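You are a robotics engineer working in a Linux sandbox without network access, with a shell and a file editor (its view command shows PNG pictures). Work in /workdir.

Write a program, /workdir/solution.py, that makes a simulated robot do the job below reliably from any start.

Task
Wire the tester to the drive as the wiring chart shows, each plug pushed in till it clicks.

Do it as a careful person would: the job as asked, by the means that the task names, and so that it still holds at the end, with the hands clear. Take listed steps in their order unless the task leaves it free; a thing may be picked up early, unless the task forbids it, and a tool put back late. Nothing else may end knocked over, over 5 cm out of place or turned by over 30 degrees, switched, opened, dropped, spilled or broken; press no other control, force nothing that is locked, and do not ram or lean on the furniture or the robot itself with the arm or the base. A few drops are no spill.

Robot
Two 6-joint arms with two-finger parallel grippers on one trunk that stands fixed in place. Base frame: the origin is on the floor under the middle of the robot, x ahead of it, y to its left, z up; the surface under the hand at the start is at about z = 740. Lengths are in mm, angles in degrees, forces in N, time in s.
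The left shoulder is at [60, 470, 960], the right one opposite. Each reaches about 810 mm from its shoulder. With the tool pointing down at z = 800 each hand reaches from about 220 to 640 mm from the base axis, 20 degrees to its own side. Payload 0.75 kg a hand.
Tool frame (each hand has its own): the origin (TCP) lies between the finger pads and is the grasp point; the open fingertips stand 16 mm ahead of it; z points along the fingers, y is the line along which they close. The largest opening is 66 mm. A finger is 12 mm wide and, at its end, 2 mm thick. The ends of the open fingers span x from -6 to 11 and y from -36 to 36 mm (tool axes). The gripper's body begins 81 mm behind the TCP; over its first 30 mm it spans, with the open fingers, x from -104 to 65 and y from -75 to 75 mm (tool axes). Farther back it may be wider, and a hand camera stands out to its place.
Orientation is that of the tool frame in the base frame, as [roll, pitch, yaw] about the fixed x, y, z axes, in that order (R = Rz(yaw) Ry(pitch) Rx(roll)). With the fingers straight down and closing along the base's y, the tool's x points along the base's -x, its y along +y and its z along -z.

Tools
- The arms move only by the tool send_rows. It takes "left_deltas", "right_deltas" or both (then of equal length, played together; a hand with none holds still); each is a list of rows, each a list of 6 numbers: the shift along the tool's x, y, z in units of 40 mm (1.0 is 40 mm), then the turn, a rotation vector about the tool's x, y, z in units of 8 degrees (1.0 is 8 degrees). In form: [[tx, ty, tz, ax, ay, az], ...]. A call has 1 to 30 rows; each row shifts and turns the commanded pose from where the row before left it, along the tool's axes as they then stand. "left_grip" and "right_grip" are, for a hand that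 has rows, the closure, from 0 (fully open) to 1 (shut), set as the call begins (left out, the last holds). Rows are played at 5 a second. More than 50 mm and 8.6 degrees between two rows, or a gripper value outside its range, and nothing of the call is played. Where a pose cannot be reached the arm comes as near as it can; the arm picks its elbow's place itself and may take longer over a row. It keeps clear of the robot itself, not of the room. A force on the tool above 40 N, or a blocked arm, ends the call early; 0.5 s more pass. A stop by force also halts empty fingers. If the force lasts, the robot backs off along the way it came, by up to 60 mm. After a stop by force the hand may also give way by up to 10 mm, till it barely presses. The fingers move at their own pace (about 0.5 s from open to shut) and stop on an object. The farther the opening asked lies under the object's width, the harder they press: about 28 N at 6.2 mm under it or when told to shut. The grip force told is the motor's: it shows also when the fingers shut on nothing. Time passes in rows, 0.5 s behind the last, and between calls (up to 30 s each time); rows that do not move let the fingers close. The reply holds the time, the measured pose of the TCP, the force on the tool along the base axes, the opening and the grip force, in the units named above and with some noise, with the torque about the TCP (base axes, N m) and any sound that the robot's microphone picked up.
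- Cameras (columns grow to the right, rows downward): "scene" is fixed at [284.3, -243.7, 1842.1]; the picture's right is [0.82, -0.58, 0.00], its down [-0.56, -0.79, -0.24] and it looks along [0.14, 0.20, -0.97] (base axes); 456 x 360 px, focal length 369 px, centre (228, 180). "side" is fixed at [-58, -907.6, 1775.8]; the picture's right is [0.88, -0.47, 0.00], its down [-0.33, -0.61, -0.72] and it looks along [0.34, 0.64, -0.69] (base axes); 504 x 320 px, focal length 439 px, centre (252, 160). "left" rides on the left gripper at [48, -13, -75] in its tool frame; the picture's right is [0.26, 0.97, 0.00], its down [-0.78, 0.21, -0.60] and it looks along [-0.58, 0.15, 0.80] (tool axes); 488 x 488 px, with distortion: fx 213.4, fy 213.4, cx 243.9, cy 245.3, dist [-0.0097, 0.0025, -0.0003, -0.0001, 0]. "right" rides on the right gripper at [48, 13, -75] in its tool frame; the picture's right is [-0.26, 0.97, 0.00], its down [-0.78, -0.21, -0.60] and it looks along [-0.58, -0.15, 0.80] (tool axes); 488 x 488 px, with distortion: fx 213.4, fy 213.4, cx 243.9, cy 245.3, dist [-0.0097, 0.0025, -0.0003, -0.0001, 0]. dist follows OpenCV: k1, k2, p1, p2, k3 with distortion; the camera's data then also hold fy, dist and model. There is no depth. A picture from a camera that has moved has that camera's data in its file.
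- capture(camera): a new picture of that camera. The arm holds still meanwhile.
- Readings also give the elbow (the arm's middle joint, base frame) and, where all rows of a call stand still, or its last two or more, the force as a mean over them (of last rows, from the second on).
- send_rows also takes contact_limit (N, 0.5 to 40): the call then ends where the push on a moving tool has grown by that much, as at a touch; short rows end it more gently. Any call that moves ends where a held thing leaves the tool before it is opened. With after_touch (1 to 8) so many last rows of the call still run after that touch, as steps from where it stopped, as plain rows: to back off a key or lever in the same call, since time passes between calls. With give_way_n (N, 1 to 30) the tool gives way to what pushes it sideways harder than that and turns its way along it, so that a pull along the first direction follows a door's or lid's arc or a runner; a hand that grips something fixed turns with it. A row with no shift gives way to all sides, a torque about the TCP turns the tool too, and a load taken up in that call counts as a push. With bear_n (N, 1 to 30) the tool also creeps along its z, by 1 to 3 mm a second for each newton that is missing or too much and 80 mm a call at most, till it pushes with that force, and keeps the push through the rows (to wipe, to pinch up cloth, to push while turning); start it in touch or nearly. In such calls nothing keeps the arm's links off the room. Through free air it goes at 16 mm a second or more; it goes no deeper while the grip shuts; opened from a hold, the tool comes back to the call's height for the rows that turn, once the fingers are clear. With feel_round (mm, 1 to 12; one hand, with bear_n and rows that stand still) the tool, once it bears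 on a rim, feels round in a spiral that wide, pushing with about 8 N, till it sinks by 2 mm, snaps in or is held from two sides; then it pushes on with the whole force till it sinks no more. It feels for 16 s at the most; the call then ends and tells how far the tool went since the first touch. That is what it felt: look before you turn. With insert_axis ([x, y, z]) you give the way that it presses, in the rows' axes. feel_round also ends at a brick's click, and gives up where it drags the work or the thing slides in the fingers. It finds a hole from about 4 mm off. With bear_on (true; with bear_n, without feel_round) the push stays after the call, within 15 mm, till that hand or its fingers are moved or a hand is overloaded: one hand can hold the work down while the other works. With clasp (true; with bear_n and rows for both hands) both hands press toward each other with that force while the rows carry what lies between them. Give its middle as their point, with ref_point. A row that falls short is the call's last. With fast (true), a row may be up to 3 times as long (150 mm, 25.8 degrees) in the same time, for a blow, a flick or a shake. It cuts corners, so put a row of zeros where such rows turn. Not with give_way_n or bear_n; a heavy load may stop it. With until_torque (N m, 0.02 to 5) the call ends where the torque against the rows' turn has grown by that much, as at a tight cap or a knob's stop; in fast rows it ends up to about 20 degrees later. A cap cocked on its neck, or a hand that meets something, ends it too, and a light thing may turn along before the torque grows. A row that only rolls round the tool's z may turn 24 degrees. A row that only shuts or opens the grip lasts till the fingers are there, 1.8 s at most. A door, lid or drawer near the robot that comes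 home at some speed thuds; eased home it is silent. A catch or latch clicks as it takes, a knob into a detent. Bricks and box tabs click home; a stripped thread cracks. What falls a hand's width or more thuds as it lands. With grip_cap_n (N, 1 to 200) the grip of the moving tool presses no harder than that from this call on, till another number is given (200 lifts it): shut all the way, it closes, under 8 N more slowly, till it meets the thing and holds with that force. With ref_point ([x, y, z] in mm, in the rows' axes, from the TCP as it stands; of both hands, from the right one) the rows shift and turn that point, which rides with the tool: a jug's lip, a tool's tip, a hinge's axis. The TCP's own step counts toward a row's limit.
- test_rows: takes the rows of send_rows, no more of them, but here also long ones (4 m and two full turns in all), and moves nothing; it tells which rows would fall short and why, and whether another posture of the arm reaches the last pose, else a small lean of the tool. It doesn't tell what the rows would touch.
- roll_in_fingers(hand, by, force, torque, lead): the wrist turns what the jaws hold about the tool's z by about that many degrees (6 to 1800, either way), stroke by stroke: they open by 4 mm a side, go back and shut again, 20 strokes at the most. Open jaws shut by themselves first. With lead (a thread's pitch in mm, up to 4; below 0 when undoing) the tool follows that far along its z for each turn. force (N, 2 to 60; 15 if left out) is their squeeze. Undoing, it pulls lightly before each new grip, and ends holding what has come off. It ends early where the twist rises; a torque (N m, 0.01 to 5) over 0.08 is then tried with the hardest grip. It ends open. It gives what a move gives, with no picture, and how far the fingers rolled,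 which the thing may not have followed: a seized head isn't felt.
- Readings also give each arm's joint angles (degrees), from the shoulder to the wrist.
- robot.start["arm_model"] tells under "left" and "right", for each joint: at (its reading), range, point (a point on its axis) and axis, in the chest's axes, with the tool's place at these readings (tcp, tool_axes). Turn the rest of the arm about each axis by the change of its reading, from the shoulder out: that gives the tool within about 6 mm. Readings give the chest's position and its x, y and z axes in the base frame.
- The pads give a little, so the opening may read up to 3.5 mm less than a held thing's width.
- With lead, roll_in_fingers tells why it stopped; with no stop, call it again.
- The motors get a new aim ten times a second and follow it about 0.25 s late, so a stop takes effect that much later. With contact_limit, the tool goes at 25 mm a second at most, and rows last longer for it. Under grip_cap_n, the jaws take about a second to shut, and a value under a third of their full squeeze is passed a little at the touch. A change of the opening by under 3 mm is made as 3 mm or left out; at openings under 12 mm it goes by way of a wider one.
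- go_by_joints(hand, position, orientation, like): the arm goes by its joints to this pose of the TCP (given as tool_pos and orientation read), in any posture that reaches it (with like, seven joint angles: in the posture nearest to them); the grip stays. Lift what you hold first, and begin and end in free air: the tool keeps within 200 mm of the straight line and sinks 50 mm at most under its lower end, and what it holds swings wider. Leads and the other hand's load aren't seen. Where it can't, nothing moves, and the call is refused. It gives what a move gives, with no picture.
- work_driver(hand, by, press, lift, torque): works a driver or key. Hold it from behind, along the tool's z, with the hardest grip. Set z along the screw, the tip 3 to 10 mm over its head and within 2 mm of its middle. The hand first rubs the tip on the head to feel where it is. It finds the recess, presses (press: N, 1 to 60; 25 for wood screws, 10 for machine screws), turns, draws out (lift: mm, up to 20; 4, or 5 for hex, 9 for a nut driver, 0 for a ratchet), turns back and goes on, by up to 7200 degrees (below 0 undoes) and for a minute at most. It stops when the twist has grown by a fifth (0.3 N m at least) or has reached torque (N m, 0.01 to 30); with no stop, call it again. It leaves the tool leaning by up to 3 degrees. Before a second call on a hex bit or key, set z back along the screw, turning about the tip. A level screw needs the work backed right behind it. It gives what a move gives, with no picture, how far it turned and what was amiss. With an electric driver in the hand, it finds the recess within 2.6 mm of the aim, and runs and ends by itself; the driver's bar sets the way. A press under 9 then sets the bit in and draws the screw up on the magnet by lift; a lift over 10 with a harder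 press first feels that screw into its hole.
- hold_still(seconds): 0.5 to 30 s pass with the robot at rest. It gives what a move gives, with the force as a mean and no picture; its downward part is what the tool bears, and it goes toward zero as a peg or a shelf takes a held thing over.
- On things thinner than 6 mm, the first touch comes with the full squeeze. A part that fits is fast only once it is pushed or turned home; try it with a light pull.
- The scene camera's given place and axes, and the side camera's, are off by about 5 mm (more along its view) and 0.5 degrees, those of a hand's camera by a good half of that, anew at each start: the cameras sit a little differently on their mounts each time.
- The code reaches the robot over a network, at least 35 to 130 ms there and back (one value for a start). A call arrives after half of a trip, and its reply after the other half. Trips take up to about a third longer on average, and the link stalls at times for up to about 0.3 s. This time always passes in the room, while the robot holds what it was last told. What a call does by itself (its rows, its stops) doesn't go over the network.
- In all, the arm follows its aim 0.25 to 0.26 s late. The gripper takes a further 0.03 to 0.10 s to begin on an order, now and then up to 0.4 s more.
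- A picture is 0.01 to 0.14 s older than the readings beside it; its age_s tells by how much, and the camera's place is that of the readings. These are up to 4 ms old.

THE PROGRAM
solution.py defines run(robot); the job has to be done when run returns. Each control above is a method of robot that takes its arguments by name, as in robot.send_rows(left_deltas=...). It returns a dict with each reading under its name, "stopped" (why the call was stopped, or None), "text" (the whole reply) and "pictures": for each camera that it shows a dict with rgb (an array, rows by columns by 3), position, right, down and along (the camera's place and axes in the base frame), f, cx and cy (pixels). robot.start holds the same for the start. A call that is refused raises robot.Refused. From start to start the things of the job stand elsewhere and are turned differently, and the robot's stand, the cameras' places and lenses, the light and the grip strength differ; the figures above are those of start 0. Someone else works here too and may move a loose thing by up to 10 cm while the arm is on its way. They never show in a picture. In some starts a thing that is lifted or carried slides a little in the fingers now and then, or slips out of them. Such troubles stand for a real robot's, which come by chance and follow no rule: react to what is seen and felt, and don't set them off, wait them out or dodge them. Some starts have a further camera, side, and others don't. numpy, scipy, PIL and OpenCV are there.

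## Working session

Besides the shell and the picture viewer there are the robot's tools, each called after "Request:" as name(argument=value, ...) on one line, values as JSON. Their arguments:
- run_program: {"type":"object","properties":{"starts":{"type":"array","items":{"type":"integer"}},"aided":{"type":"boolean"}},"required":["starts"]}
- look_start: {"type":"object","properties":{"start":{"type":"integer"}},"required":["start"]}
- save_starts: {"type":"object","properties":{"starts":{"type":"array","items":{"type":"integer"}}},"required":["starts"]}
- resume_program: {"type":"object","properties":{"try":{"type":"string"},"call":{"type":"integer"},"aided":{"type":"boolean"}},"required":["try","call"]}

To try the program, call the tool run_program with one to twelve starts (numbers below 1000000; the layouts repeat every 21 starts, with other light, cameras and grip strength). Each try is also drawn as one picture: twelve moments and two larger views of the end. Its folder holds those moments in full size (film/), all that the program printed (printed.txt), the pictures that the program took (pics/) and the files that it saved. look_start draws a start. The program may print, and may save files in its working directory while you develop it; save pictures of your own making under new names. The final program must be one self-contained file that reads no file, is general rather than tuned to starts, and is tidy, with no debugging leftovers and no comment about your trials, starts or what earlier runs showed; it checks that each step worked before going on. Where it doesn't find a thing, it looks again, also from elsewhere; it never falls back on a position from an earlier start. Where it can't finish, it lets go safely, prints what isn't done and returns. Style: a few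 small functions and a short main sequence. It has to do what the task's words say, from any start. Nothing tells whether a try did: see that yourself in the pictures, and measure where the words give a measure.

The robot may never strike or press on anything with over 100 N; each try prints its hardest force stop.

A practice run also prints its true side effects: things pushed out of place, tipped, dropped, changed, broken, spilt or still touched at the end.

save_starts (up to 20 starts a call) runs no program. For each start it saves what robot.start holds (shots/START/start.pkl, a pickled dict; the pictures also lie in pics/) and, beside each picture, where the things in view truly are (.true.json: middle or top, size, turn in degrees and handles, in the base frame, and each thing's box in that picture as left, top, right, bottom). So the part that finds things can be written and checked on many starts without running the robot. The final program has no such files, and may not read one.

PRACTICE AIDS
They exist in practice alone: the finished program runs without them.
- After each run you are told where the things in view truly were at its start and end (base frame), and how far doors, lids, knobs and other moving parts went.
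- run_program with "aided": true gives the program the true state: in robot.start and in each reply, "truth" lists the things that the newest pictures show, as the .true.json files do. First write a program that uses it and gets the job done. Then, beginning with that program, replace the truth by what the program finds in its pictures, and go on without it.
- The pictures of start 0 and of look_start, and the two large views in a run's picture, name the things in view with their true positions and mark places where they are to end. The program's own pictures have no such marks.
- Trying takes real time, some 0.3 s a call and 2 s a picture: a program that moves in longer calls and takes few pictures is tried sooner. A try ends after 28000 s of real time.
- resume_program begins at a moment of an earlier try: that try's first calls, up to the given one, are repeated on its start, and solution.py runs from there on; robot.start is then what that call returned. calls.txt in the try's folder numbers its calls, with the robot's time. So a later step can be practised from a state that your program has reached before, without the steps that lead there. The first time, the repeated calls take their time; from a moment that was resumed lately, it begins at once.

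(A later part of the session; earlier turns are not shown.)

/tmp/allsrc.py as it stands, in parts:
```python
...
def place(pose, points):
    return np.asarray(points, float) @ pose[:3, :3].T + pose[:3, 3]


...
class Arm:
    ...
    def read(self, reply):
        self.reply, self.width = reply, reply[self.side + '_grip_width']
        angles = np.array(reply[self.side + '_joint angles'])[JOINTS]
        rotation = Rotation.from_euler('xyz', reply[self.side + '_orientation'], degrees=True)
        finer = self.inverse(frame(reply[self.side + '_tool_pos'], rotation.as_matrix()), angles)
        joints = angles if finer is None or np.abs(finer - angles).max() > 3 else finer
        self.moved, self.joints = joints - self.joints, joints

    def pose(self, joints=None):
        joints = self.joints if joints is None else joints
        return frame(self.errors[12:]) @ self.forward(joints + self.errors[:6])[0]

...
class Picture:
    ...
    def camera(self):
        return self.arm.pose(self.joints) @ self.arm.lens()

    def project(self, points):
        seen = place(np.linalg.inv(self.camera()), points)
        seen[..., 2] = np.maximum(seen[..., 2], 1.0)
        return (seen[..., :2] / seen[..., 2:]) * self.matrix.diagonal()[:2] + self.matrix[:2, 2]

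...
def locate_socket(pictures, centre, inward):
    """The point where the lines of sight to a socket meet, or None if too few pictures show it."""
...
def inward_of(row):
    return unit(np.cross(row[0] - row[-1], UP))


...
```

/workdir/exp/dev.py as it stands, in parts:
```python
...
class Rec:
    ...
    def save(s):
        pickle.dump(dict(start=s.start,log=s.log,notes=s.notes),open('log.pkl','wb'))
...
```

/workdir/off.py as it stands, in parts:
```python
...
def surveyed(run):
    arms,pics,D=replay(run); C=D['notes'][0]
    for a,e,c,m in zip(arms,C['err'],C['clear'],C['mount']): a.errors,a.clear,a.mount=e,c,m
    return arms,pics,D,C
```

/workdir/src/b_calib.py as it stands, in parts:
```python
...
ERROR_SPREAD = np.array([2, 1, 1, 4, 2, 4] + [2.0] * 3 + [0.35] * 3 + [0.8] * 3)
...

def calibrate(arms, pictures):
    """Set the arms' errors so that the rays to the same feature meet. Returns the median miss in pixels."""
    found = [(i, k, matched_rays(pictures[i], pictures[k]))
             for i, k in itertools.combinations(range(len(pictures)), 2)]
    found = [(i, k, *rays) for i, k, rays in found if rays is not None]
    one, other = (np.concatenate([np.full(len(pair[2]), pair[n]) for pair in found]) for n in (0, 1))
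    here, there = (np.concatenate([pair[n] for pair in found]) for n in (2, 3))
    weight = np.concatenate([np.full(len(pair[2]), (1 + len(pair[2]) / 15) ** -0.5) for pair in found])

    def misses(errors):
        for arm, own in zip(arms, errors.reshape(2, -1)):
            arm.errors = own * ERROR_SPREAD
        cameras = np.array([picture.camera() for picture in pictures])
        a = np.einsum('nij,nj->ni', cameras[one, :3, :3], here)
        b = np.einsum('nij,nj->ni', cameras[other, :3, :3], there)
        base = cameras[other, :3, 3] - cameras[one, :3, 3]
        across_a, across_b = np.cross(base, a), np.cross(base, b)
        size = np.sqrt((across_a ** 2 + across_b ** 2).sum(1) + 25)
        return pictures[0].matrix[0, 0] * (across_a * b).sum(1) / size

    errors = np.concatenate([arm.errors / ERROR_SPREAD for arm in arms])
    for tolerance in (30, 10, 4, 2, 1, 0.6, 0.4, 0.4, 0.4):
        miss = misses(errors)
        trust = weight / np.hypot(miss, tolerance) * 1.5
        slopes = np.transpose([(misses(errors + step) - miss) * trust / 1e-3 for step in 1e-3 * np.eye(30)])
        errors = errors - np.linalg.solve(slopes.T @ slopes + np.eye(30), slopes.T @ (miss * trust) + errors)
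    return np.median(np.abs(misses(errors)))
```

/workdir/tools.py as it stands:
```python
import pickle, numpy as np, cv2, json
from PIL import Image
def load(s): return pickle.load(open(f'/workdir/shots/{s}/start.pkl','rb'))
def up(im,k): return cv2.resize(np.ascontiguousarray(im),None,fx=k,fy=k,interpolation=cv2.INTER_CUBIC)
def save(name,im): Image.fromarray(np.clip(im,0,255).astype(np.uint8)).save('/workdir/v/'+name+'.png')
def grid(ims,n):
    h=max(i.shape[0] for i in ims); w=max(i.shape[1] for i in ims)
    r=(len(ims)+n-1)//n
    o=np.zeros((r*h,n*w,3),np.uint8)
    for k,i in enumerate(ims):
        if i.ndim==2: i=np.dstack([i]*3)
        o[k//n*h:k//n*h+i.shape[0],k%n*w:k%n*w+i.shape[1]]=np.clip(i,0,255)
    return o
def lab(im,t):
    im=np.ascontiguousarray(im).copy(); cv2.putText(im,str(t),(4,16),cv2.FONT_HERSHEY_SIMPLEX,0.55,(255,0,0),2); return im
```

View /workdir/v/a.png

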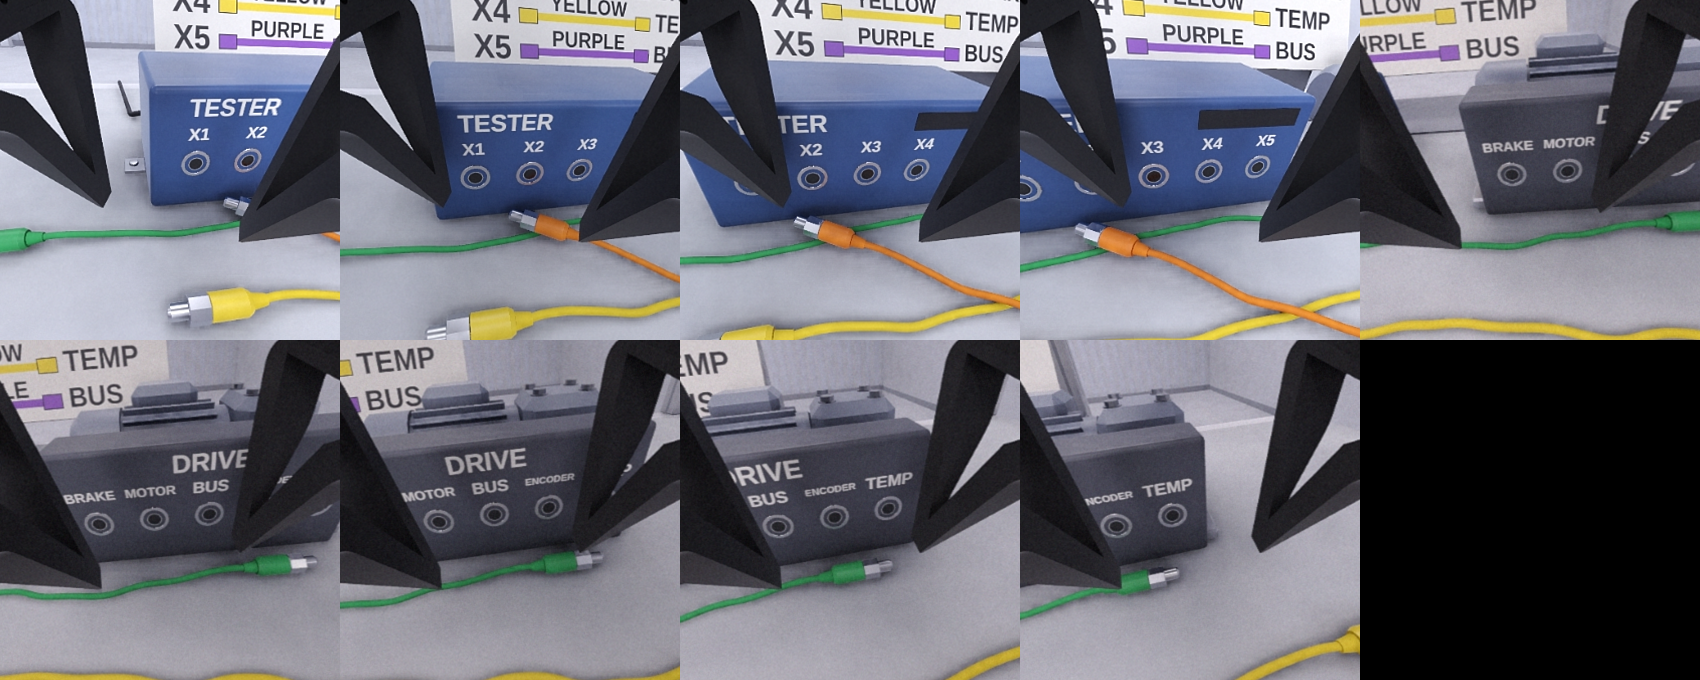

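Request:
run_program(starts=[0,2,3,4,5,6,7,8,9,10], aided=true)

```text
start 0: the program ran to its end; ended at 101 s after 70 calls; force stops 0; side effects: none; picture: runs/017_start0/film.png
truly, at the start (base frame, mm): black lead middle [236.0, 20.0, 743.0]; black plug middle [239.0, 327.0, 747.0], turned -180.0 degrees; black plug middle [233.0, -288.0, 747.0], turned -180.0 degrees; purple lead middle [357.0, -129.0, 743.0]; purple plug middle [363.0, 178.0, 747.0], turned 179.0 degrees; purple plug middle [350.0, -437.0, 747.0], turned -2.0 degrees; orange lead middle [398.0, -107.0, 743.0]; orange plug middle [398.0, 200.0, 747.0], turned -180.0 degrees; orange plug middle [398.0, -415.0, 747.0], turned 0.0 degrees; yellow lead middle [451.0, -27.0, 743.0]; yellow plug middle [461.0, 280.0, 747.0], turned 179.0 degrees; yellow plug middle [441.0, -334.0, 747.0], turned -2.0 degrees; green lead middle [480.0, -100.0, 743.0]; green plug middle [490.0, 207.0, 747.0], turned 179.0 degrees; green plug middle [470.0, -408.0, 747.0], turned -2.0 degrees
truly, at the end (base frame, mm): black lead middle [236.0, 20.0, 743.0]; black plug middle [239.0, 327.0, 747.0], turned -180.0 degrees; black plug middle [233.0, -288.0, 747.0], turned -180.0 degrees; purple lead middle [357.0, -129.0, 743.0]; purple plug middle [363.0, 178.0, 747.0], turned 179.0 degrees; purple plug middle [350.0, -437.0, 747.0], turned -2.0 degrees; orange lead middle [398.0, -107.0, 743.0]; orange plug middle [398.0, 200.0, 747.0], turned -180.0 degrees; orange plug middle [398.0, -415.0, 747.0], turned 0.0 degrees; yellow lead middle [451.0, -27.0, 743.0]; yellow plug middle [461.0, 280.0, 747.0], turned 179.0 degrees; yellow plug middle [441.0, -334.0, 747.0], turned -2.0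 degrees; green lead middle [480.0, -100.0, 743.0]; green plug middle [490.0, 207.0, 747.0], turned 179.0 degrees; green plug middle [470.0, -408.0, 747.0], turned -2.0 degrees
32 [[[544.0, 208.0, 786.0], [544.0, 40.0, 786.0]], [[548.0, -132.0, 784.0], [548.0, -300.0, 784.0]]] 155

start 2: the program ran to its end; ended at 107 s after 70 calls; force stops 0; side effects: none; picture: runs/017_start2/film.png
truly, at the start (base frame, mm): black lead middle [300.0, 140.0, 743.0]; black plug middle [311.0, 447.0, 747.0], turned 179.0 degrees; black plug middle [288.0, -168.0, 747.0], turned 178.0 degrees; purple lead middle [430.0, -90.0, 744.0]; purple plug middle [463.0, 214.0, 747.0], turned -176.0 degrees; purple plug middle [394.0, -395.0, 747.0], turned 1.0 degrees; orange lead middle [421.0, 3.0, 745.0]; orange plug middle [372.0, 303.0, 747.0], turned -176.0 degrees; orange plug middle [526.0, -284.0, 748.0], turned -76.0 degrees; yellow lead middle [433.0, 24.0, 743.0]; yellow plug middle [408.0, 329.0, 747.0], turned -174.0 degrees; yellow plug middle [458.0, -282.0, 747.0], turned 3.0 degrees; green lead middle [512.0, -63.0, 743.0]; green plug middle [517.0, 244.0, 747.0], turned 180.0 degrees; green plug middle [507.0, -371.0, 747.0], turned -2.0 degrees
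truly, at the end (base frame, mm): black lead middle [300.0, 140.0, 743.0]; black plug middle [311.0, 447.0, 747.0], turned 179.0 degrees; black plug middle [288.0, -168.0, 747.0], turned 178.0 degrees; purple lead middle [430.0, -90.0, 744.0]; purple plug middle [463.0, 214.0, 747.0], turned -176.0 degrees; purple plug middle [394.0, -395.0, 747.0], turned 1.0 degrees; orange lead middle [421.0, 3.0, 745.0]; orange plug middle [372.0, 303.0, 747.0], turned -176.0 degrees; orange plug middle [526.0, -284.0, 748.0], turned -76.0 degrees; yellow lead middle [433.0, 24.0, 743.0]; yellow plug middle [408.0, 329.0, 747.0], turned -174.0 degrees; yellow plug middle [458.0, -282.0, 747.0], turned 3.0 degrees; green lead middle [512.0, -63.0, 743.0]; green plug middle [517.0, 244.0, 747.0], turned 180.0 degrees; green plug middle [507.0, -371.0, 747.0], turned -2.0 degrees
32 [[[552.0, 254.0, 784.0], [552.0, 85.0, 784.0]], [[552.0, -88.0, 782.0], [552.0, -256.0, 782.0]]] 151

start 3: the program ran to its end; ended at 104 s after 70 calls; force stops 0; side effects: none; picture: runs/017_start3/film.png
truly, at the start (base frame, mm): black lead middle [275.0, -14.0, 743.0]; black plug middle [311.0, 292.0, 747.0], turned 174.0 degrees; black plug middle [238.0, -319.0, 747.0], turned 174.0 degrees; purple lead middle [376.0, -186.0, 744.0]; purple plug middle [328.0, 113.0, 747.0], turned 175.0 degrees; purple plug middle [435.0, -486.0, 747.0], turned 10.0 degrees; orange lead middle [345.0, -120.0, 743.0]; orange plug middle [389.0, 185.0, 747.0], turned 178.0 degrees; orange plug middle [296.0, -424.0, 747.0], turned -9.0 degrees; yellow lead middle [517.0, -160.0, 744.0]; yellow plug middle [430.0, 126.0, 748.0], turned -140.0 degrees; yellow plug middle [563.0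, -462.0, 747.0], turned 15.0 degrees; green lead middle [475.0, -68.0, 743.0]; green plug middle [449.0, 237.0, 747.0], turned -174.0 degrees; green plug middle [503.0, -374.0, 747.0], turned 5.0 degrees
truly, at the end (base frame, mm): black lead middle [275.0, -14.0, 743.0]; black plug middle [311.0, 292.0, 747.0], turned 174.0 degrees; black plug middle [238.0, -319.0, 747.0], turned 174.0 degrees; purple lead middle [376.0, -186.0, 744.0]; purple plug middle [328.0, 113.0, 747.0], turned 175.0 degrees; purple plug middle [435.0, -486.0, 747.0], turned 10.0 degrees; orange lead middle [345.0, -120.0, 743.0]; orange plug middle [389.0, 185.0, 747.0], turned 178.0 degrees; orange plug middle [296.0, -424.0, 747.0], turned -9.0 degrees; yellow lead middle [517.0, -160.0, 744.0]; yellow plug middle [430.0, 126.0, 748.0], turned -140.0 degrees; yellow plug middle [563.0, -462.0, 747.0], turned 15.0 degrees; green lead middle [475.0, -68.0, 743.0]; green plug middle [449.0, 237.0, 747.0], turned -174.0 degrees; green plug middle [503.0, -374.0, 747.0], turned 5.0 degrees
32 [[[540.0, 156.0, 792.0], [540.0, -12.0, 793.0]], [[544.0, -184.0, 790.0], [544.0, -352.0, 792.0]]] 162

start 4: the program ran to its end; ended at 101 s after 68 calls; force stops 0; side effects: none; picture: runs/017_start4/film.png
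truly, at the start (base frame, mm): black lead middle [247.0, -114.0, 743.0]; black plug middle [290.0, 190.0, 747.0], turned 173.0 degrees; black plug middle [203.0, -419.0, 747.0], turned 172.0 degrees; purple lead middle [314.0, -85.0, 743.0]; purple plug middle [334.0, 222.0, 747.0], turned 177.0 degrees; purple plug middle [294.0, -392.0, 747.0], turned -4.0 degrees; orange lead middle [328.0, -228.0, 743.0]; orange plug middle [343.0, 79.0, 747.0], turned 178.0 degrees; orange plug middle [312.0, -535.0, 747.0], turned -3.0 degrees; yellow lead middle [398.0, -190.0, 743.0]; yellow plug middle [390.0, 118.0, 747.0], turned -178.0 degrees; yellow plug middle [406.0, -497.0, 747.0], turned 1.0 degrees; green lead middle [470.0, -126.0, 743.0]; green plug middle [470.0, 182.0, 747.0], turned -180.0 degrees; green plug middle [469.0, -433.0, 747.0], turned -1.0 degrees
truly, at the end (base frame, mm): black lead middle [247.0, -114.0, 743.0]; black plug middle [290.0, 190.0, 747.0], turned 173.0 degrees; black plug middle [203.0, -419.0, 747.0], turned 172.0 degrees; purple lead middle [314.0, -85.0, 743.0]; purple plug middle [334.0, 222.0, 747.0], turned 177.0 degrees; purple plug middle [294.0, -392.0, 747.0], turned -4.0 degrees; orange lead middle [328.0, -228.0, 743.0]; orange plug middle [343.0, 79.0, 747.0], turned 178.0 degrees; orange plug middle [312.0, -535.0, 747.0], turned -3.0 degrees; yellow lead middle [398.0, -190.0, 743.0]; yellow plug middle [390.0, 118.0, 747.0], turned -178.0 degrees; yellow plug middle [406.0, -497.0, 747.0], turned 1.0 degrees; green lead middle [470.0, -126.0, 743.0]; green plug middle [470.0, 182.0, 747.0], turned -180.0 degrees; green plug middle [469.0, -433.0, 747.0], turned -1.0 degrees
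31 [[[500.0, 52.0, 786.0], [500.0, -118.0, 784.0]], [[496.0, -287.0, 788.0], [496.0, -455.0, 787.0]]] 160

start 5: the program ran to its end; ended at 102 s after 68 calls; force stops 0; side effects: none; picture: runs/017_start5/film.png
truly, at the start (base frame, mm): black lead middle [298.0, -12.0, 743.0]; black plug middle [281.0, 295.0, 747.0], turned -176.0 degrees; black plug middle [316.0, -319.0, 747.0], turned -176.0 degrees; purple lead middle [371.0, -59.0, 744.0]; purple plug middle [413.0, 238.0, 747.0], turned -168.0 degrees; purple plug middle [347.0, -362.0, 747.0], turned -1.0 degrees; orange lead middle [369.0, -187.0, 743.0]; orange plug middle [385.0, 113.0, 748.0], turned 171.0 degrees; orange plug middle [360.0, -491.0, 747.0], turned -3.0 degrees; yellow lead middle [396.0, -36.0, 744.0]; yellow plug middle [363.0, 267.0, 747.0], turned -176.0 degrees; yellow plug middle [423.0, -341.0, 747.0], turned 6.0 degrees; green lead middle [522.0, -114.0, 743.0]; green plug middle [533.0, 194.0, 747.0], turned 178.0 degrees; green plug middle [511.0, -421.0, 747.0], turned -3.0 degrees
truly, at the end (base frame, mm): black lead middle [298.0, -12.0, 743.0]; black plug middle [281.0, 295.0, 747.0], turned -176.0 degrees; black plug middle [316.0, -319.0, 747.0], turned -176.0 degrees; purple lead middle [371.0, -59.0, 744.0]; purple plug middle [413.0, 238.0, 747.0], turned -168.0 degrees; purple plug middle [347.0, -362.0, 747.0], turned -1.0 degrees; orange lead middle [369.0, -187.0, 743.0]; orange plug middle [385.0, 113.0, 748.0], turned 171.0 degrees; orange plug middle [360.0, -491.0, 747.0], turned -3.0 degrees; yellow lead middle [396.0, -36.0, 744.0]; yellow plug middle [363.0, 267.0, 747.0], turned -176.0 degrees; yellow plug middle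 [423.0, -341.0, 747.0], turned 6.0 degrees; green lead middle [522.0, -114.0, 743.0]; green plug middle [533.0, 194.0, 747.0], turned 178.0 degrees; green plug middle [511.0, -421.0, 747.0], turned -3.0 degrees
31 [[[540.0, 106.0, 784.0], [544.0, -60.0, 782.0]], [[544.0, -233.0, 786.0], [548.0, -401.0, 784.0]]] 174

start 6: the program ran to its end; ended at 109 s after 70 calls; force stops 0; side effects: none; picture: runs/017_start6/film.png
truly, at the start (base frame, mm): black lead middle [205.0, -33.0, 743.0]; black plug middle [208.0, 274.0, 747.0], turned -180.0 degrees; black plug middle [202.0, -341.0, 747.0], turned -180.0 degrees; purple lead middle [358.0, -243.0, 743.0]; purple plug middle [364.0, 64.0, 747.0], turned -178.0 degrees; purple plug middle [353.0, -551.0, 747.0], turned -2.0 degrees; orange lead middle [311.0, -111.0, 743.0]; orange plug middle [283.0, 195.0, 747.0], turned -174.0 degrees; orange plug middle [297.0, -415.0, 747.0], turned -18.0 degrees; yellow lead middle [420.0, -55.0, 743.0]; yellow plug middle [383.0, 249.0, 747.0], turned -175.0 degrees; yellow plug middle [461.0, -359.0, 747.0], turned 7.0 degrees; green lead middle [422.0, -198.0, 744.0]; green plug middle [412.0, 109.0, 748.0], turned -96.0 degrees; green plug middle [440.0, -505.0, 747.0], turned 2.0 degrees
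truly, at the end (base frame, mm): black lead middle [205.0, -33.0, 743.0]; black plug middle [208.0, 274.0, 747.0], turned -180.0 degrees; black plug middle [202.0, -341.0, 747.0], turned -180.0 degrees; purple lead middle [358.0, -243.0, 743.0]; purple plug middle [364.0, 64.0, 747.0], turned -178.0 degrees; purple plug middle [353.0, -551.0, 747.0], turned -2.0 degrees; orange lead middle [311.0, -111.0, 743.0]; orange plug middle [283.0, 195.0, 747.0], turned -174.0 degrees; orange plug middle [297.0, -415.0, 747.0], turned -18.0 degrees; yellow lead middle [420.0, -55.0, 743.0]; yellow plug middle [383.0, 249.0, 747.0], turned -175.0 degrees; yellow plug middle [461.0, -359.0, 747.0], turned 7.0 degrees; green lead middle [422.0, -198.0, 744.0]; green plug middle [412.0, 109.0, 748.0], turned -96.0 degrees; green plug middle [440.0, -505.0, 747.0], turned 2.0 degrees
32 [[[500.0, 106.0, 787.0], [500.0, -62.0, 786.0]], [[500.0, -234.0, 784.0], [500.0, -402.0, 784.0]]] 182

start 7: the program ran to its end; ended at 109 s after 70 calls; force stops 0; side effects: none; picture: runs/017_start7/film.png
truly, at the start (base frame, mm): black lead middle [276.0, -70.0, 743.0]; black plug middle [268.0, 237.0, 747.0], turned -178.0 degrees; black plug middle [283.0, -377.0, 747.0], turned -178.0 degrees; purple lead middle [406.0, 22.0, 743.0]; purple plug middle [398.0, 329.0, 747.0], turned -178.0 degrees; purple plug middle [415.0, -285.0, 747.0], turned 1.0 degrees; orange lead middle [331.0, -54.0, 743.0]; orange plug middle [335.0, 253.0, 747.0], turned 180.0 degrees; orange plug middle [326.0, -362.0, 747.0], turned -1.0 degrees; yellow lead middle [474.0, -6.0, 744.0]; yellow plug middle [505.0, 296.0, 747.0], turned -178.0 degrees; yellow plug middle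 [460.0, -307.0, 747.0], turned -5.0 degrees; green lead middle [489.0, -120.0, 743.0]; green plug middle [473.0, 185.0, 747.0], turned 179.0 degrees; green plug middle [507.0, -425.0, 747.0], turned 2.0 degrees
truly, at the end (base frame, mm): black lead middle [276.0, -70.0, 743.0]; black plug middle [268.0, 237.0, 747.0], turned -178.0 degrees; black plug middle [283.0, -377.0, 747.0], turned -178.0 degrees; purple lead middle [406.0, 22.0, 743.0]; purple plug middle [398.0, 329.0, 747.0], turned -178.0 degrees; purple plug middle [415.0, -285.0, 747.0], turned 1.0 degrees; orange lead middle [331.0, -54.0, 743.0]; orange plug middle [335.0, 253.0, 747.0], turned 180.0 degrees; orange plug middle [326.0, -362.0, 747.0], turned -1.0 degrees; yellow lead middle [474.0, -6.0, 744.0]; yellow plug middle [505.0, 296.0, 747.0], turned -178.0 degrees; yellow plug middle [460.0, -307.0, 747.0], turned -5.0 degrees; green lead middle [489.0, -120.0, 743.0]; green plug middle [473.0, 185.0, 747.0], turned 179.0 degrees; green plug middle [507.0, -425.0, 747.0], turned 2.0 degrees
32 [[[552.0, 148.0, 790.0], [552.0, -20.0, 788.0]], [[548.0, -192.0, 792.0], [548.0, -360.0, 790.0]]] 170

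start 8: the program ran to its end; ended at 102 s after 68 calls; force stops 0; side effects: none; picture: runs/017_start8/film.png
truly, at the start (base frame, mm): black lead middle [216.0, -161.0, 743.0]; black plug middle [206.0, 146.0, 747.0], turned -177.0 degrees; black plug middle [226.0, -468.0, 747.0], turned -178.0 degrees; purple lead middle [335.0, -128.0, 745.0]; purple plug middle [319.0, 173.0, 747.0], turned -7.0 degrees; purple plug middle [318.0, -426.0, 747.0], turned 166.0 degrees; orange lead middle [319.0, -190.0, 743.0]; orange plug middle [358.0, 115.0, 747.0], turned 179.0 degrees; orange plug middle [274.0, -495.0, 747.0], turned -8.0 degrees; yellow lead middle [395.0, -100.0, 743.0]; yellow plug middle [400.0, 207.0, 747.0], turned 180.0 degrees; yellow plug middle [391.0, -407.0, 748.0], turned -92.0 degrees; green lead middle [416.0, -223.0, 743.0]; green plug middle [464.0, 81.0, 747.0], turned 172.0 degrees; green plug middle [369.0, -527.0, 747.0], turned -10.0 degrees
truly, at the end (base frame, mm): black lead middle [216.0, -161.0, 743.0]; black plug middle [206.0, 146.0, 747.0], turned -177.0 degrees; black plug middle [226.0, -468.0, 747.0], turned -178.0 degrees; purple lead middle [335.0, -128.0, 745.0]; purple plug middle [319.0, 173.0, 747.0], turned -7.0 degrees; purple plug middle [318.0, -426.0, 747.0], turned 166.0 degrees; orange lead middle [319.0, -190.0, 743.0]; orange plug middle [358.0, 115.0, 747.0], turned 179.0 degrees; orange plug middle [274.0, -495.0, 747.0], turned -8.0 degrees; yellow lead middle [395.0, -100.0, 743.0]; yellow plug middle [400.0, 207.0, 747.0], turned 180.0 degrees; yellow plug middle [391.0, -407.0, 748.0], turned -92.0 degrees; green lead middle [416.0, -223.0, 743.0]; green plug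 middle [464.0, 81.0, 747.0], turned 172.0 degrees; green plug middle [369.0, -527.0, 747.0], turned -10.0 degrees
31 [[[508.0, 55.0, 786.0], [508.0, -112.0, 787.0]], [[508.0, -284.0, 787.0], [508.0, -452.0, 787.0]]] 152

start 9: the program ran to its end; ended at 103 s after 70 calls; force stops 0; side effects: none; picture: runs/017_start9/film.png
truly, at the start (base frame, mm): black lead middle [233.0, 88.0, 743.0]; black plug middle [204.0, 394.0, 747.0], turned -174.0 degrees; black plug middle [262.0, -218.0, 747.0], turned -174.0 degrees; purple lead middle [411.0, -84.0, 744.0]; purple plug middle [418.0, 221.0, 748.0], turned -103.0 degrees; purple plug middle [393.0, -388.0, 747.0], turned -175.0 degrees; orange lead middle [333.0, 36.0, 743.0]; orange plug middle [314.0, 342.0, 747.0], turned -176.0 degrees; orange plug middle [351.0, -271.0, 747.0], turned 3.0 degrees; yellow lead middle [407.0, 90.0, 744.0]; yellow plug middle [387.0, 395.0, 747.0], turned -177.0 degrees; yellow plug middle [474.0, -204.0, 748.0], turned -65.0 degrees; green lead middle [445.0, 29.0, 743.0]; green plug middle [425.0, 336.0, 747.0], turned -176.0 degrees; green plug middle [466.0, -278.0, 747.0], turned 0.0 degrees; wiring chart middle [764.0, 14.0, 913.0], turned -89.0 degrees
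truly, at the end (base frame, mm): black lead middle [233.0, 88.0, 743.0]; black plug middle [204.0, 394.0, 747.0], turned -174.0 degrees; black plug middle [262.0, -218.0, 747.0], turned -174.0 degrees; purple lead middle [411.0, -84.0, 744.0]; purple plug middle [418.0, 221.0, 748.0], turned -103.0 degrees; purple plug middle [393.0, -388.0, 747.0], turned -175.0 degrees; orange lead middle [333.0, 36.0, 743.0]; orange plug middle [314.0, 342.0, 747.0], turned -176.0 degrees; orange plug middle [351.0, -271.0, 747.0], turned 3.0 degrees; yellow lead middle [407.0, 90.0, 744.0]; yellow plug middle [387.0, 395.0, 747.0], turned -177.0 degrees; yellow plug middle [474.0, -204.0, 748.0], turned -65.0 degrees; green lead middle [445.0, 29.0, 743.0]; green plug middle [425.0, 336.0, 747.0], turned -176.0 degrees; green plug middle [466.0, -278.0, 747.0], turned 0.0 degrees
32 [[[500.0, 248.0, 784.0], [496.0, 80.0, 786.0]], [[496.0, -92.0, 784.0], [492.0, -260.0, 786.0]]] 150

start 10: the program ran to its end; ended at 103 s after 70 calls; force stops 0; side effects: none; picture: runs/017_start10/film.png
truly, at the start (base frame, mm): black lead middle [251.0, 24.0, 743.0]; black plug middle [255.0, 331.0, 747.0], turned -3.0 degrees; black plug middle [246.0, -283.0, 747.0], turned 179.0 degrees; purple lead middle [245.0, 26.0, 744.0]; purple plug middle [196.0, 324.0, 747.0], turned 5.0 degrees; purple plug middle [295.0, -274.0, 747.0], turned -173.0 degrees; orange lead middle [325.0, -52.0, 743.0]; orange plug middle [331.0, 255.0, 747.0], turned 179.0 degrees; orange plug middle [318.0, -360.0, 747.0], turned -2.0 degrees; yellow lead middle [379.0, -125.0, 743.0]; yellow plug middle [379.0, 181.0, 747.0], turned -171.0 degrees; yellow plug middle [355.0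, -432.0, 747.0], turned -5.0 degrees; green lead middle [434.0, 7.0, 743.0]; green plug middle [407.0, 313.0, 747.0], turned -176.0 degrees; green plug middle [462.0, -300.0, 747.0], turned 4.0 degrees
truly, at the end (base frame, mm): black lead middle [251.0, 24.0, 743.0]; black plug middle [255.0, 331.0, 747.0], turned -3.0 degrees; black plug middle [246.0, -283.0, 747.0], turned 179.0 degrees; purple lead middle [245.0, 26.0, 744.0]; purple plug middle [196.0, 324.0, 747.0], turned 5.0 degrees; purple plug middle [295.0, -274.0, 747.0], turned -173.0 degrees; orange lead middle [325.0, -52.0, 743.0]; orange plug middle [331.0, 255.0, 747.0], turned 179.0 degrees; orange plug middle [318.0, -360.0, 747.0], turned -2.0 degrees; yellow lead middle [379.0, -125.0, 743.0]; yellow plug middle [379.0, 181.0, 747.0], turned -171.0 degrees; yellow plug middle [355.0, -432.0, 747.0], turned -5.0 degrees; green lead middle [434.0, 7.0, 743.0]; green plug middle [407.0, 313.0, 747.0], turned -176.0 degrees; green plug middle [462.0, -300.0, 747.0], turned 4.0 degrees
32 [[[492.0, 157.0, 786.0], [492.0, -11.0, 786.0]], [[492.0, -182.0, 784.0], [492.0, -352.0, 784.0]]] 163
```

```bash
cd /workdir; cat >> off.py <<'EOF'
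SURV={1:'016_start1',**{s:f'017_start{s}' for s in (0,2,3,4,5,6,7,8,9,10)}}
EOF
cat > /tmp/a.py <<'EOF'
from off import *
np.set_printoptions(precision=1,suppress=True,linewidth=200)
for s in sorted(SURV):
    arms,pics,D,C=surveyed(SURV[s])
    out=[]
    for row in C['rows']:
        P=[locate_socket(pics,x,inward_of(row)) for x in row]; P=np.array([p for p in P if p is not None])
        d=P[0]-P[-1]; out.append('n%d x%.1f z%.1f pitch %.2f yaw %.1f dz %.1f'%(len(P),P[:,0].mean(),P[:,2].mean(),np.median(np.linalg.norm(np.diff(P,axis=0),axis=1)),np.degrees(np.arctan2(d[0],d[1])),d[2]))
    print(s,*out,sep=' | ')
    for a in arms: print('    ',a.errors)
EOF
./py /tmp/a.py
```

```text
0 | n5 x543.9 z785.1 pitch 42.00 yaw -0.5 dz 0.7 | n5 x547.0 z784.1 pitch 42.01 yaw -0.7 dz 0.6
     [-1.   0.1 -0.1  1.6  1.2 -0.  -0.7  0.7  0.8  0.   0.1  0.1  0.   0.2  0.5]
     [ 2.1  0.2 -0.  -4.6 -1.6 -2.6  0.1 -0.2 -2.7  0.1 -0.1 -0.1 -0.  -0.2 -0.5]
1 | n5 x496.6 z784.7 pitch 41.95 yaw -0.1 dz 0.4 | n5 x495.9 z784.0 pitch 42.02 yaw 0.1 dz 0.3
     [ 0.   0.4 -0.4  0.5 -0.4 -2.5 -0.  -0.4 -2.6 -0.2 -0.2 -0.1 -0.   0.4  0.2]
     [-0.8  0.3 -0.3  1.6  0.2  0.3  1.2  2.  -0.5 -0.3 -0.  -0.1  0.  -0.4 -0.2]
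2 | n5 x550.7 z784.5 pitch 41.97 yaw 0.3 dz 0.2 | n5 x550.6 z783.6 pitch 42.01 yaw 0.5 dz -0.7
     [ 1.5  0.5 -0.3 -3.9 -2.1 -0.8 -1.  -0.8 -2.5  0.   0.3  0.3 -0.  -0.8  1.2]
     [ 0.3  0.2 -0.1 -1.5 -1.3  0.7 -1.4 -0.2  0.6  0.2  0.1  0.1  0.   0.8 -1.2]
3 | n5 x541.8 z792.0 pitch 42.12 yaw -0.3 dz -0.3 | n5 x544.4 z791.6 pitch 42.01 yaw -0.3 dz -0.2
     [-0.6 -0.7  0.3  0.7  1.7  0.  -0.5 -0.9  5.6  0.2 -0.2 -0.1  0.   0.5  0.9]
     [ 0.  -0.3 -1.   0.8  1.8  2.4  0.7  2.2  3.1  0.   0.   0.  -0.  -0.5 -0.9]
4 | n5 x498.0 z786.4 pitch 41.99 yaw 0.2 dz 0.2 | n5 x497.0 z785.8 pitch 42.08 yaw 0.1 dz 0.5
     [-0.2 -0.1 -0.   1.2 -1.3 -0.7  0.6 -0.6 -2.1  0.1  0.  -0.  -0.   1.   0.3]
     [-0.6  0.1 -0.2  1.2  0.   4.4 -2.4  0.4 -4.2 -0.  -0.   0.1  0.  -1.  -0.3]
5 | n4 x543.0 z782.8 pitch 41.97 yaw -0.6 dz -0.4 | n5 x546.2 z784.2 pitch 41.90 yaw -0.2 dz -1.0
     [-0.3 -0.   1.   0.2 -0.4  1.1  0.7 -1.1  0.6 -0.4  0.2  0.1  0.   0.2  0.7]
     [-0.1  0.7 -0.9  1.4  0.1  1.7 -0.3  2.7 -4.2  0.3  0.   0.1 -0.  -0.2 -0.7]
6 | n5 x501.4 z785.0 pitch 42.09 yaw -0.2 dz 1.3 | n5 x500.9 z784.2 pitch 42.09 yaw 0.0 dz 0.3
     [ 0.3  0.3 -0.3 -1.1 -1.7 -2.4  2.4  0.8 -4.4 -0.3 -0.1 -0.1 -0.   0.   0.4]
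     [-1.1  0.   0.   2.7 -1.4  4.6 -0.1  3.1 -3.8 -0.5  0.1  0.1  0.  -0.  -0.4]
7 | n5 x551.9 z788.1 pitch 42.05 yaw 0.6 dz -1.0 | n5 x549.0 z788.5 pitch 42.03 yaw 0.6 dz 0.2
     [ 0.1 -0.4  0.1  1.6 -2.8 -1.  -1.   1.7  5.  -0.2  0.2  0.2 -0.  -0.4  0.6]
     [-0.7 -0.3 -0.2 -0.2  0.2  0.2  0.2  1.9  2.2  0.1  0.  -0.   0.   0.4 -0.6]
8 | n5 x507.7 z786.3 pitch 41.95 yaw 0.5 dz -2.0 | n5 x507.9 z786.9 pitch 42.04 yaw -0.1 dz -0.3
     [-0.7 -0.   0.4  1.4 -3.9 -2.1  2.8  4.3 -1.7  0.1  0.1  0.  -0.   1.3 -0.4]
     [-1.4  0.3 -0.8  4.4 -2.5  1.5 -0.4  0.2 -1.2  0.2 -0.3 -0.2  0.  -1.3  0.4]
9 | n5 x497.9 z784.2 pitch 42.07 yaw 0.8 dz 0.1 | n5 x492.9 z784.4 pitch 42.10 yaw 0.8 dz -0.1
     [ 0.9 -0.   0.1 -0.5 -2.2 -0.7 -0.8  0.1  2.8  0.1 -0.   0.  -0.   0.   0.1]
     [-1.4  0.   0.1  1.4  1.8 -2.1 -0.2  1.8  4.   0.3  0.1  0.1  0.  -0.  -0.1]
10 | n5 x490.1 z786.6 pitch 41.99 yaw 0.0 dz -0.1 | n5 x490.4 z786.1 pitch 42.11 yaw -0.2 dz 0.1
     [ 0.6 -0.1  0.2 -1.7  1.1  0.6  2.7  0.8 -3.3 -0.2 -0.1 -0.2 -0.   0.6 -0.8]
     [-1.1 -0.1  0.3  3.6  1.2 -2.6 -2.1  3.1  0.1 -0.2 -0.1 -0.   0.  -0.6  0.8]
```

```bash
cd /workdir; cat > /tmp/a.py <<'EOF'
from off import *
ims=[]
for s in (1,3,7):
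    arms,pics,D,C=surveyed(SURV[s])
    for a in arms:
        P=[p for p in pics if p.arm is a]; light=np.percentile([p.grey for p in P],70,axis=0)
        e=a.errors.copy(); a.errors=np.zeros(15); p=P[0]
        tips=p.project(place(a.pose(p.joints),[[x,y,16] for y in (-33,33) for x in (-2,9)])); a.errors=e
        tips2=p.project(place(a.pose(p.joints),[[x,y,16] for y in (-33,33) for x in (-2,9)]))
        for k in (0,1):
            u,v=tips[2*k+1].round().astype(int); h=22
            im=np.dstack([up(light[v-h:v+h,u-h:u+h].astype(np.float32),5)]*3).clip(0,255).astype(np.uint8).copy()
            for T,c in((tips,(255,0,0)),(tips2,(0,255,0))):
                for t in T[2*k:2*k+2]: cv2.circle(im,tuple(((t-[u-h,v-h]+0.5)*5).astype(int)),3,c,-1)
            ims.append(im)
save('a',grid(ims,4))
EOF
./py /tmp/a.py
```

```text
(no output)
```

View /workdir/v/a.png

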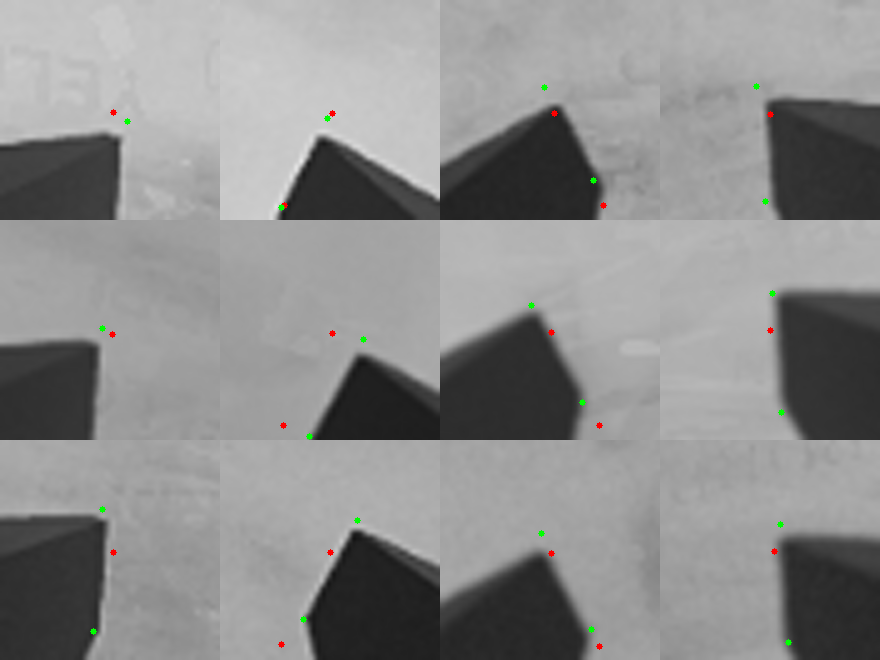

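```bash
cd /workdir; cat > /tmp/a.py <<'EOF'
from off import *
np.set_printoptions(precision=1,suppress=True,linewidth=200)
data=[]
for s in sorted(SURV):
    arms,pics,D,C=surveyed(SURV[s])
    for a in arms:
        P=[p for p in pics if p.arm is a]; light=np.percentile([p.grey for p in P],70,axis=0).astype(np.float32); p=P[0]
        tips=p.project(place(a.pose(p.joints),[[7.5,y,16] for y in (-33,33)])).astype(np.float32)
        c=cv2.cornerSubPix(cv2.GaussianBlur(light,(0,0),1),tips.copy().reshape(-1,1,2),(8,8),(2,2),(3,50,0.001)).reshape(2,2)
        data.append((s,a,p,c,np.mean([q.width for q in P])))
def res(x):
    return np.concatenate([(p.project(place(a.pose(p.joints),[[x[0],y*x[1],x[2]] for y in (-1,1)]))-c).ravel() for s,a,p,c,w in data])
x=least_squares(res,[7.5,33,16]).x; print(x)
for (s,a,p,c,w),r in zip(data,res(x).reshape(-1,4)):
    e=a.errors.copy()
    def f(d):
        a.errors=e.copy(); a.errors[6:9]+=d
        return (p.project(place(a.pose(p.joints),[[x[0],y*x[1],x[2]] for y in (-1,1)]))-c).ravel()
    d=least_squares(f,np.zeros(3)).x; print(s,a.side,r,'shift',e[6:9],'fix',d,f(d),round(w,1)); a.errors=e
EOF
./py /tmp/a.py
```

```text
[ 7.9 33.1 15.9]
0 left [-1.1  0.6 -1.3 -0.5] shift [-0.7  0.7  0.8] fix [-0.6 -0.1  0.4] [-0.1  0.5  0.1 -0.5] 66.0
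0 right [-1.8  0.6 -1.7  0.9] shift [ 0.1 -0.2 -2.7] fix [-0.8  0.4 -0.2] [-0.  -0.1  0.   0.1] 66.0
1 left [ 1.1  0.1  0.5 -1. ] shift [-0.  -0.4 -2.6] fix [ 0.4 -0.3  0.5] [-0.1  0.5  0.1 -0.5] 66.1
1 right [-2.  -1.  -1.2  0.2] shift [ 1.2  2.  -0.5] fix [-0.7 -0.1 -0.4] [-0.2 -0.7  0.2  0.7] 66.1
2 left [-0.7  1.8  0.3  0.6] shift [-1.  -0.8 -2.5] fix [-0.1  0.7 -0.5] [-0.1  0.6  0.2 -0.6] 66.0
2 right [-0.4  0.8 -0.4  1. ] shift [-1.4 -0.2  0.6] fix [-0.2  0.4 -0. ] [-0.  -0.1  0.   0.1] 66.0
3 left [ 0.1  0.1 -0.  -0.1] shift [-0.5 -0.9  5.6] fix [ 0.  -0.   0.1] [-0.   0.1  0.  -0.1] 66.1
3 right [-0.1  1.5 -0.2  2.9] shift [0.7 2.2 3.1] fix [-0.1  0.9  0.2] [-0.1 -0.6  0.1  0.5] 66.1
4 left [-1.4  0.2 -1.  -0.3] shift [ 0.6 -0.6 -2.1] fix [-0.6 -0.  -0.1] [-0.1  0.2  0.1 -0.3] 65.9
4 right [-1.5  0.  -1.   0.4] shift [-2.4  0.4 -4.2] fix [-0.6  0.2 -0.4] [-0.1 -0.2  0.1  0.2] 65.9
5 left [-1.2  0.6 -1.1  0.2] shift [ 0.7 -1.1  0.6] fix [-0.5  0.2  0.1] [-0.   0.2  0.  -0.2] 65.9
5 right [ 0.3 -1.5 -1.2 -0.1] shift [-0.3  2.7 -4.2] fix [-0.2 -0.7  1.3] [-0.1 -0.5  0.1  0.5] 65.9
6 left [-0.9 -0.9 -1.3 -1.2] shift [ 2.4  0.8 -4.4] fix [-0.5 -0.6  0.4] [-0.   0.2  0.  -0.2] 66.0
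6 right [-0.5 -1.  -0.3 -1. ] shift [-0.1  3.1 -3.8] fix [-0.2 -0.4 -0.1] [-0.  -0.1  0.   0.1] 66.0
7 left [-1.4  1.1 -0.4  0.7] shift [-1.   1.7  5. ] fix [-0.4  0.5 -0.5] [-0.1  0.2  0.1 -0.2] 66.1
7 right [ 0.5 -0.9  0.9  0. ] shift [0.2 1.9 2.2] fix [ 0.3 -0.2 -0.1] [-0.1 -0.5  0.1  0.5] 66.1
8 left [ 0.4 -1.5 -0.2 -2. ] shift [ 2.8  4.3 -1.7] fix [ 0.  -0.9  0.5] [-0.1  0.2  0.1 -0.3] 65.9
8 right [ 0.1 -1.8 -0.3 -1.3] shift [-0.4  0.2 -1.2] fix [-0.  -0.8  0.3] [-0.1 -0.3  0.1  0.3] 65.9
9 left [-0.8  3.9 -0.8  2.4] shift [-0.8  0.1  2.8] fix [-0.4  1.4  0.2] [-0.1  0.5  0.1 -0.6] 66.1
9 right [-1.3 -0.1 -0.6  0.4] shift [-0.2  1.8  4. ] fix [-0.4  0.2 -0.4] [-0.1 -0.4  0.1  0.3] 66.1
10 left [ 0.1 -0.8  0.8 -2. ] shift [ 2.7  0.8 -3.3] fix [ 0.2 -0.6 -0.2] [-0.2  0.7  0.2 -0.8] 65.9
10 right [ 0.9 -1.8  2.3 -1.9] shift [-2.1  3.1  0.1] fix [ 0.7 -0.7 -0.7] [-0.  -0.2  0.   0.2] 65.9
```

```bash
cd /workdir; cat > /tmp/a.py <<'EOF'
from off import *
ims=[]
for s in (2,8):
    arms,pics,D,C=surveyed(SURV[s])
    for k in (2,13): ims.append(pics[k].rgb[::-1,::-1][60:428])
    print([t for p in pics for t in p.truth if 'chart' in t['name']][:1])
save('a',grid(ims,2))
print({t['name'] for p in pics for t in p.truth})
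EOF
./py /tmp/a.py
```

```text
[{'name': 'wiring chart', 'centre': [814.0, -17.0, 913.0], 'size': [420.0, 188.0, 345.0], 'yaw': -84.0, 'tilt': 0, 'foot_top_z': [740.0, 1085.0]}]
[{'name': 'wiring chart', 'centre': [779.0, -98.0, 913.0], 'size': [420.0, 188.0, 345.0], 'yaw': -91.0, 'tilt': 0, 'foot_top_z': [740.0, 1085.0]}]
{'black plug', 'orange plug', 'black lead', 'yellow lead', 'purple plug', 'yellow plug', 'green plug', 'purple lead', 'green lead', 'orange lead', 'wiring chart'}
```

View /workdir/v/a.png

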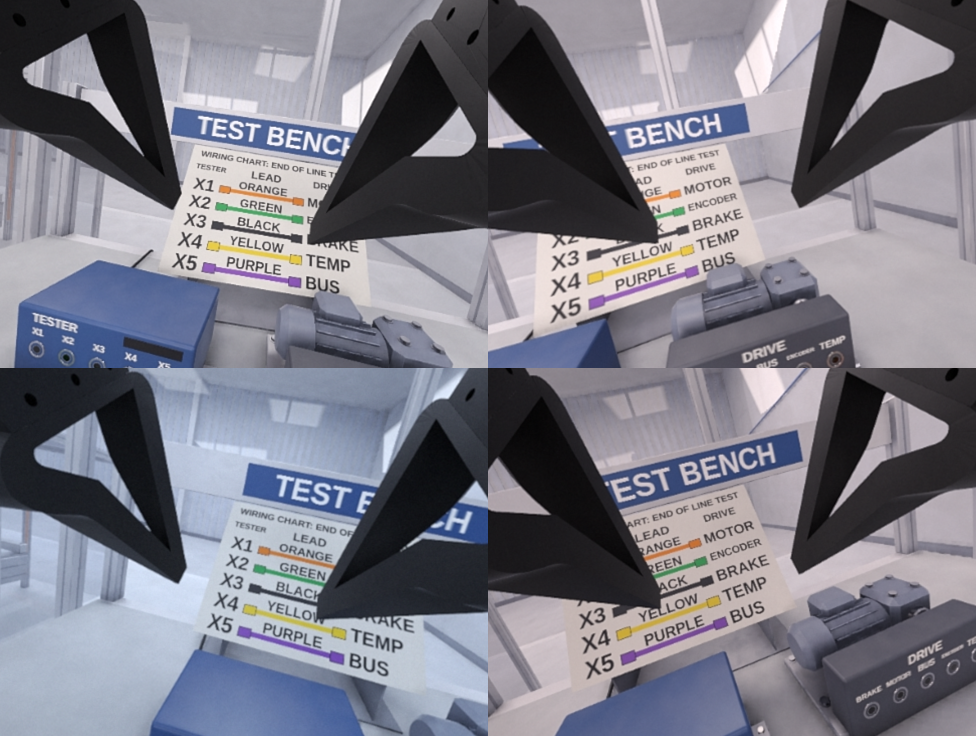

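```bash
cd /workdir; python3 - <<'EOF'
s=open('src/b_calib.py').read()
s=s.replace('''def calibrate(arms, pictures):
    """Set the arms' errors so that the rays to the same feature meet. Returns the median miss in pixels."""
''','''def calibrate(arms, pictures):
    """Set the arms' errors so that the rays to the same feature meet. Returns the points where they do."""
''')
s=s.replace('''    def misses(errors):
        for arm, own in zip(arms, errors.reshape(2, -1)):
            arm.errors = own * ERROR_SPREAD
        cameras = np.array([picture.camera() for picture in pictures])
        a = np.einsum('nij,nj->ni', cameras[one, :3, :3], here)
        b = np.einsum('nij,nj->ni', cameras[other, :3, :3], there)
        base = cameras[other, :3, 3] - cameras[one, :3, 3]
''','''    def sights(errors):
        for arm, own in zip(arms, errors.reshape(2, -1)):
            arm.errors = own * ERROR_SPREAD
        cameras = np.array([picture.camera() for picture in pictures])
        return (cameras[one, :3, 3], cameras[other, :3, 3] - cameras[one, :3, 3],
                np.einsum('nij,nj->ni', cameras[one, :3, :3], here),
                np.einsum('nij,nj->ni', cameras[other, :3, :3], there))

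    def misses(errors):
        _, base, a, b = sights(errors)
''')
s=s.replace('''    return np.median(np.abs(misses(errors)))
''','''    eye, base, a, b = sights(errors)
    normal = np.cross(a, b)
    points = eye + a * ((np.cross(base, b) * normal).sum(1) / (normal ** 2).sum(1))[:, None]
    return points[(np.abs(misses(errors)) < 0.7) & (np.linalg.norm(normal, axis=1) > 0.15)]
''')
open('src/b_calib.py','w').write(s)
EOF
cat > src/e_chart.py <<'EOF'


# ---------------------------------------------------------------- wiring chart

def chart_plane(points, behind):
    """Middle and normal of the leaning plane behind the sockets that holds the most feature points."""
    offset = points - behind
    points = points[(offset[:, 0] > 120) & (offset[:, 0] < 500) & (abs(offset[:, 1]) < 450) & (offset[:, 2] > -20)]
    best = np.zeros(len(points), bool)
    for trio in points[np.random.default_rng(0).integers(len(points), size=(1500, 3))]:
        normal = np.cross(trio[1] - trio[0], trio[2] - trio[0])
        size = np.linalg.norm(normal)
        if abs(normal[0]) > 0.7 * size > 0:
            best = max(best, abs((points - trio[0]) @ normal) < 3 * size, key=np.sum)
    middle = points[best].mean(0)
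    normal = np.linalg.svd(points[best] - middle, full_matrices=False)[2][2]
    return middle, normal * np.sign(normal[0])
EOF
cat > /tmp/a.py <<'EOF'
from off import *
np.set_printoptions(precision=2,suppress=True,linewidth=200)
out={}
for s in sorted(SURV):
    arms,pics,D,C=surveyed(SURV[s]); t=time.time()
    pts=calibrate(arms,pics); mid=np.mean(C['rows'],(0,1))
    m,n=chart_plane(pts,mid); T=[t for p in pics for t in p.truth if 'chart' in t['name']][0]
    print(s,len(pts),m.round(),n,(abs((pts-m)@n)<3).sum(),T['centre'],T['yaw'],round(time.time()-t))
    out[s]=(pts,m,n,T)
pickle.dump(out,open('charts.pkl','wb'))
EOF
./py /tmp/a.py
```

```text
0 13632 [791. -18. 904.] [ 0.87  0.01 -0.5 ] 11477 [838.0, -7.0, 913.0] -90.0 16
1 9708 [ 720. -188.  900.] [ 0.86  0.   -0.5 ] 8633 [768.0, -147.0, 913.0] -90.0 17
2 12215 [771. -10. 903.] [ 0.86  0.09 -0.5 ] 10197 [814.0, -17.0, 913.0] -84.0 16
3 10186 [772. -83. 909.] [ 0.87 -0.01 -0.49] 8366 [826.0, -64.0, 913.0] -91.0 16
4 7480 [ 736. -119.  901.] [ 0.87 -0.02 -0.5 ] 6510 [786.0, -58.0, 913.0] -91.0 15
5 7467 [787. -92. 896.] [ 0.86  0.02 -0.51] 5825 [837.0, -54.0, 913.0] -89.0 12
6 8582 [ 716. -123.  889.] [ 0.87  0.02 -0.5 ] 7260 [766.0, -95.0, 913.0] -89.0 13
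7 9084 [ 773. -115.  910.] [ 0.87 -0.01 -0.5 ] 7654 [815.0, -97.0, 913.0] -90.0 13
8 9928 [ 741. -142.  902.] [ 0.87 -0.02 -0.5 ] 8281 [779.0, -98.0, 913.0] -91.0 17
9 10579 [713.  25. 898.] [ 0.87  0.01 -0.5 ] 9215 [764.0, 14.0, 913.0] -89.0 10
10 10207 [705. -89. 900.] [ 0.87  0.05 -0.5 ] 9065 [760.0, -71.0, 913.0] -86.0 17
```

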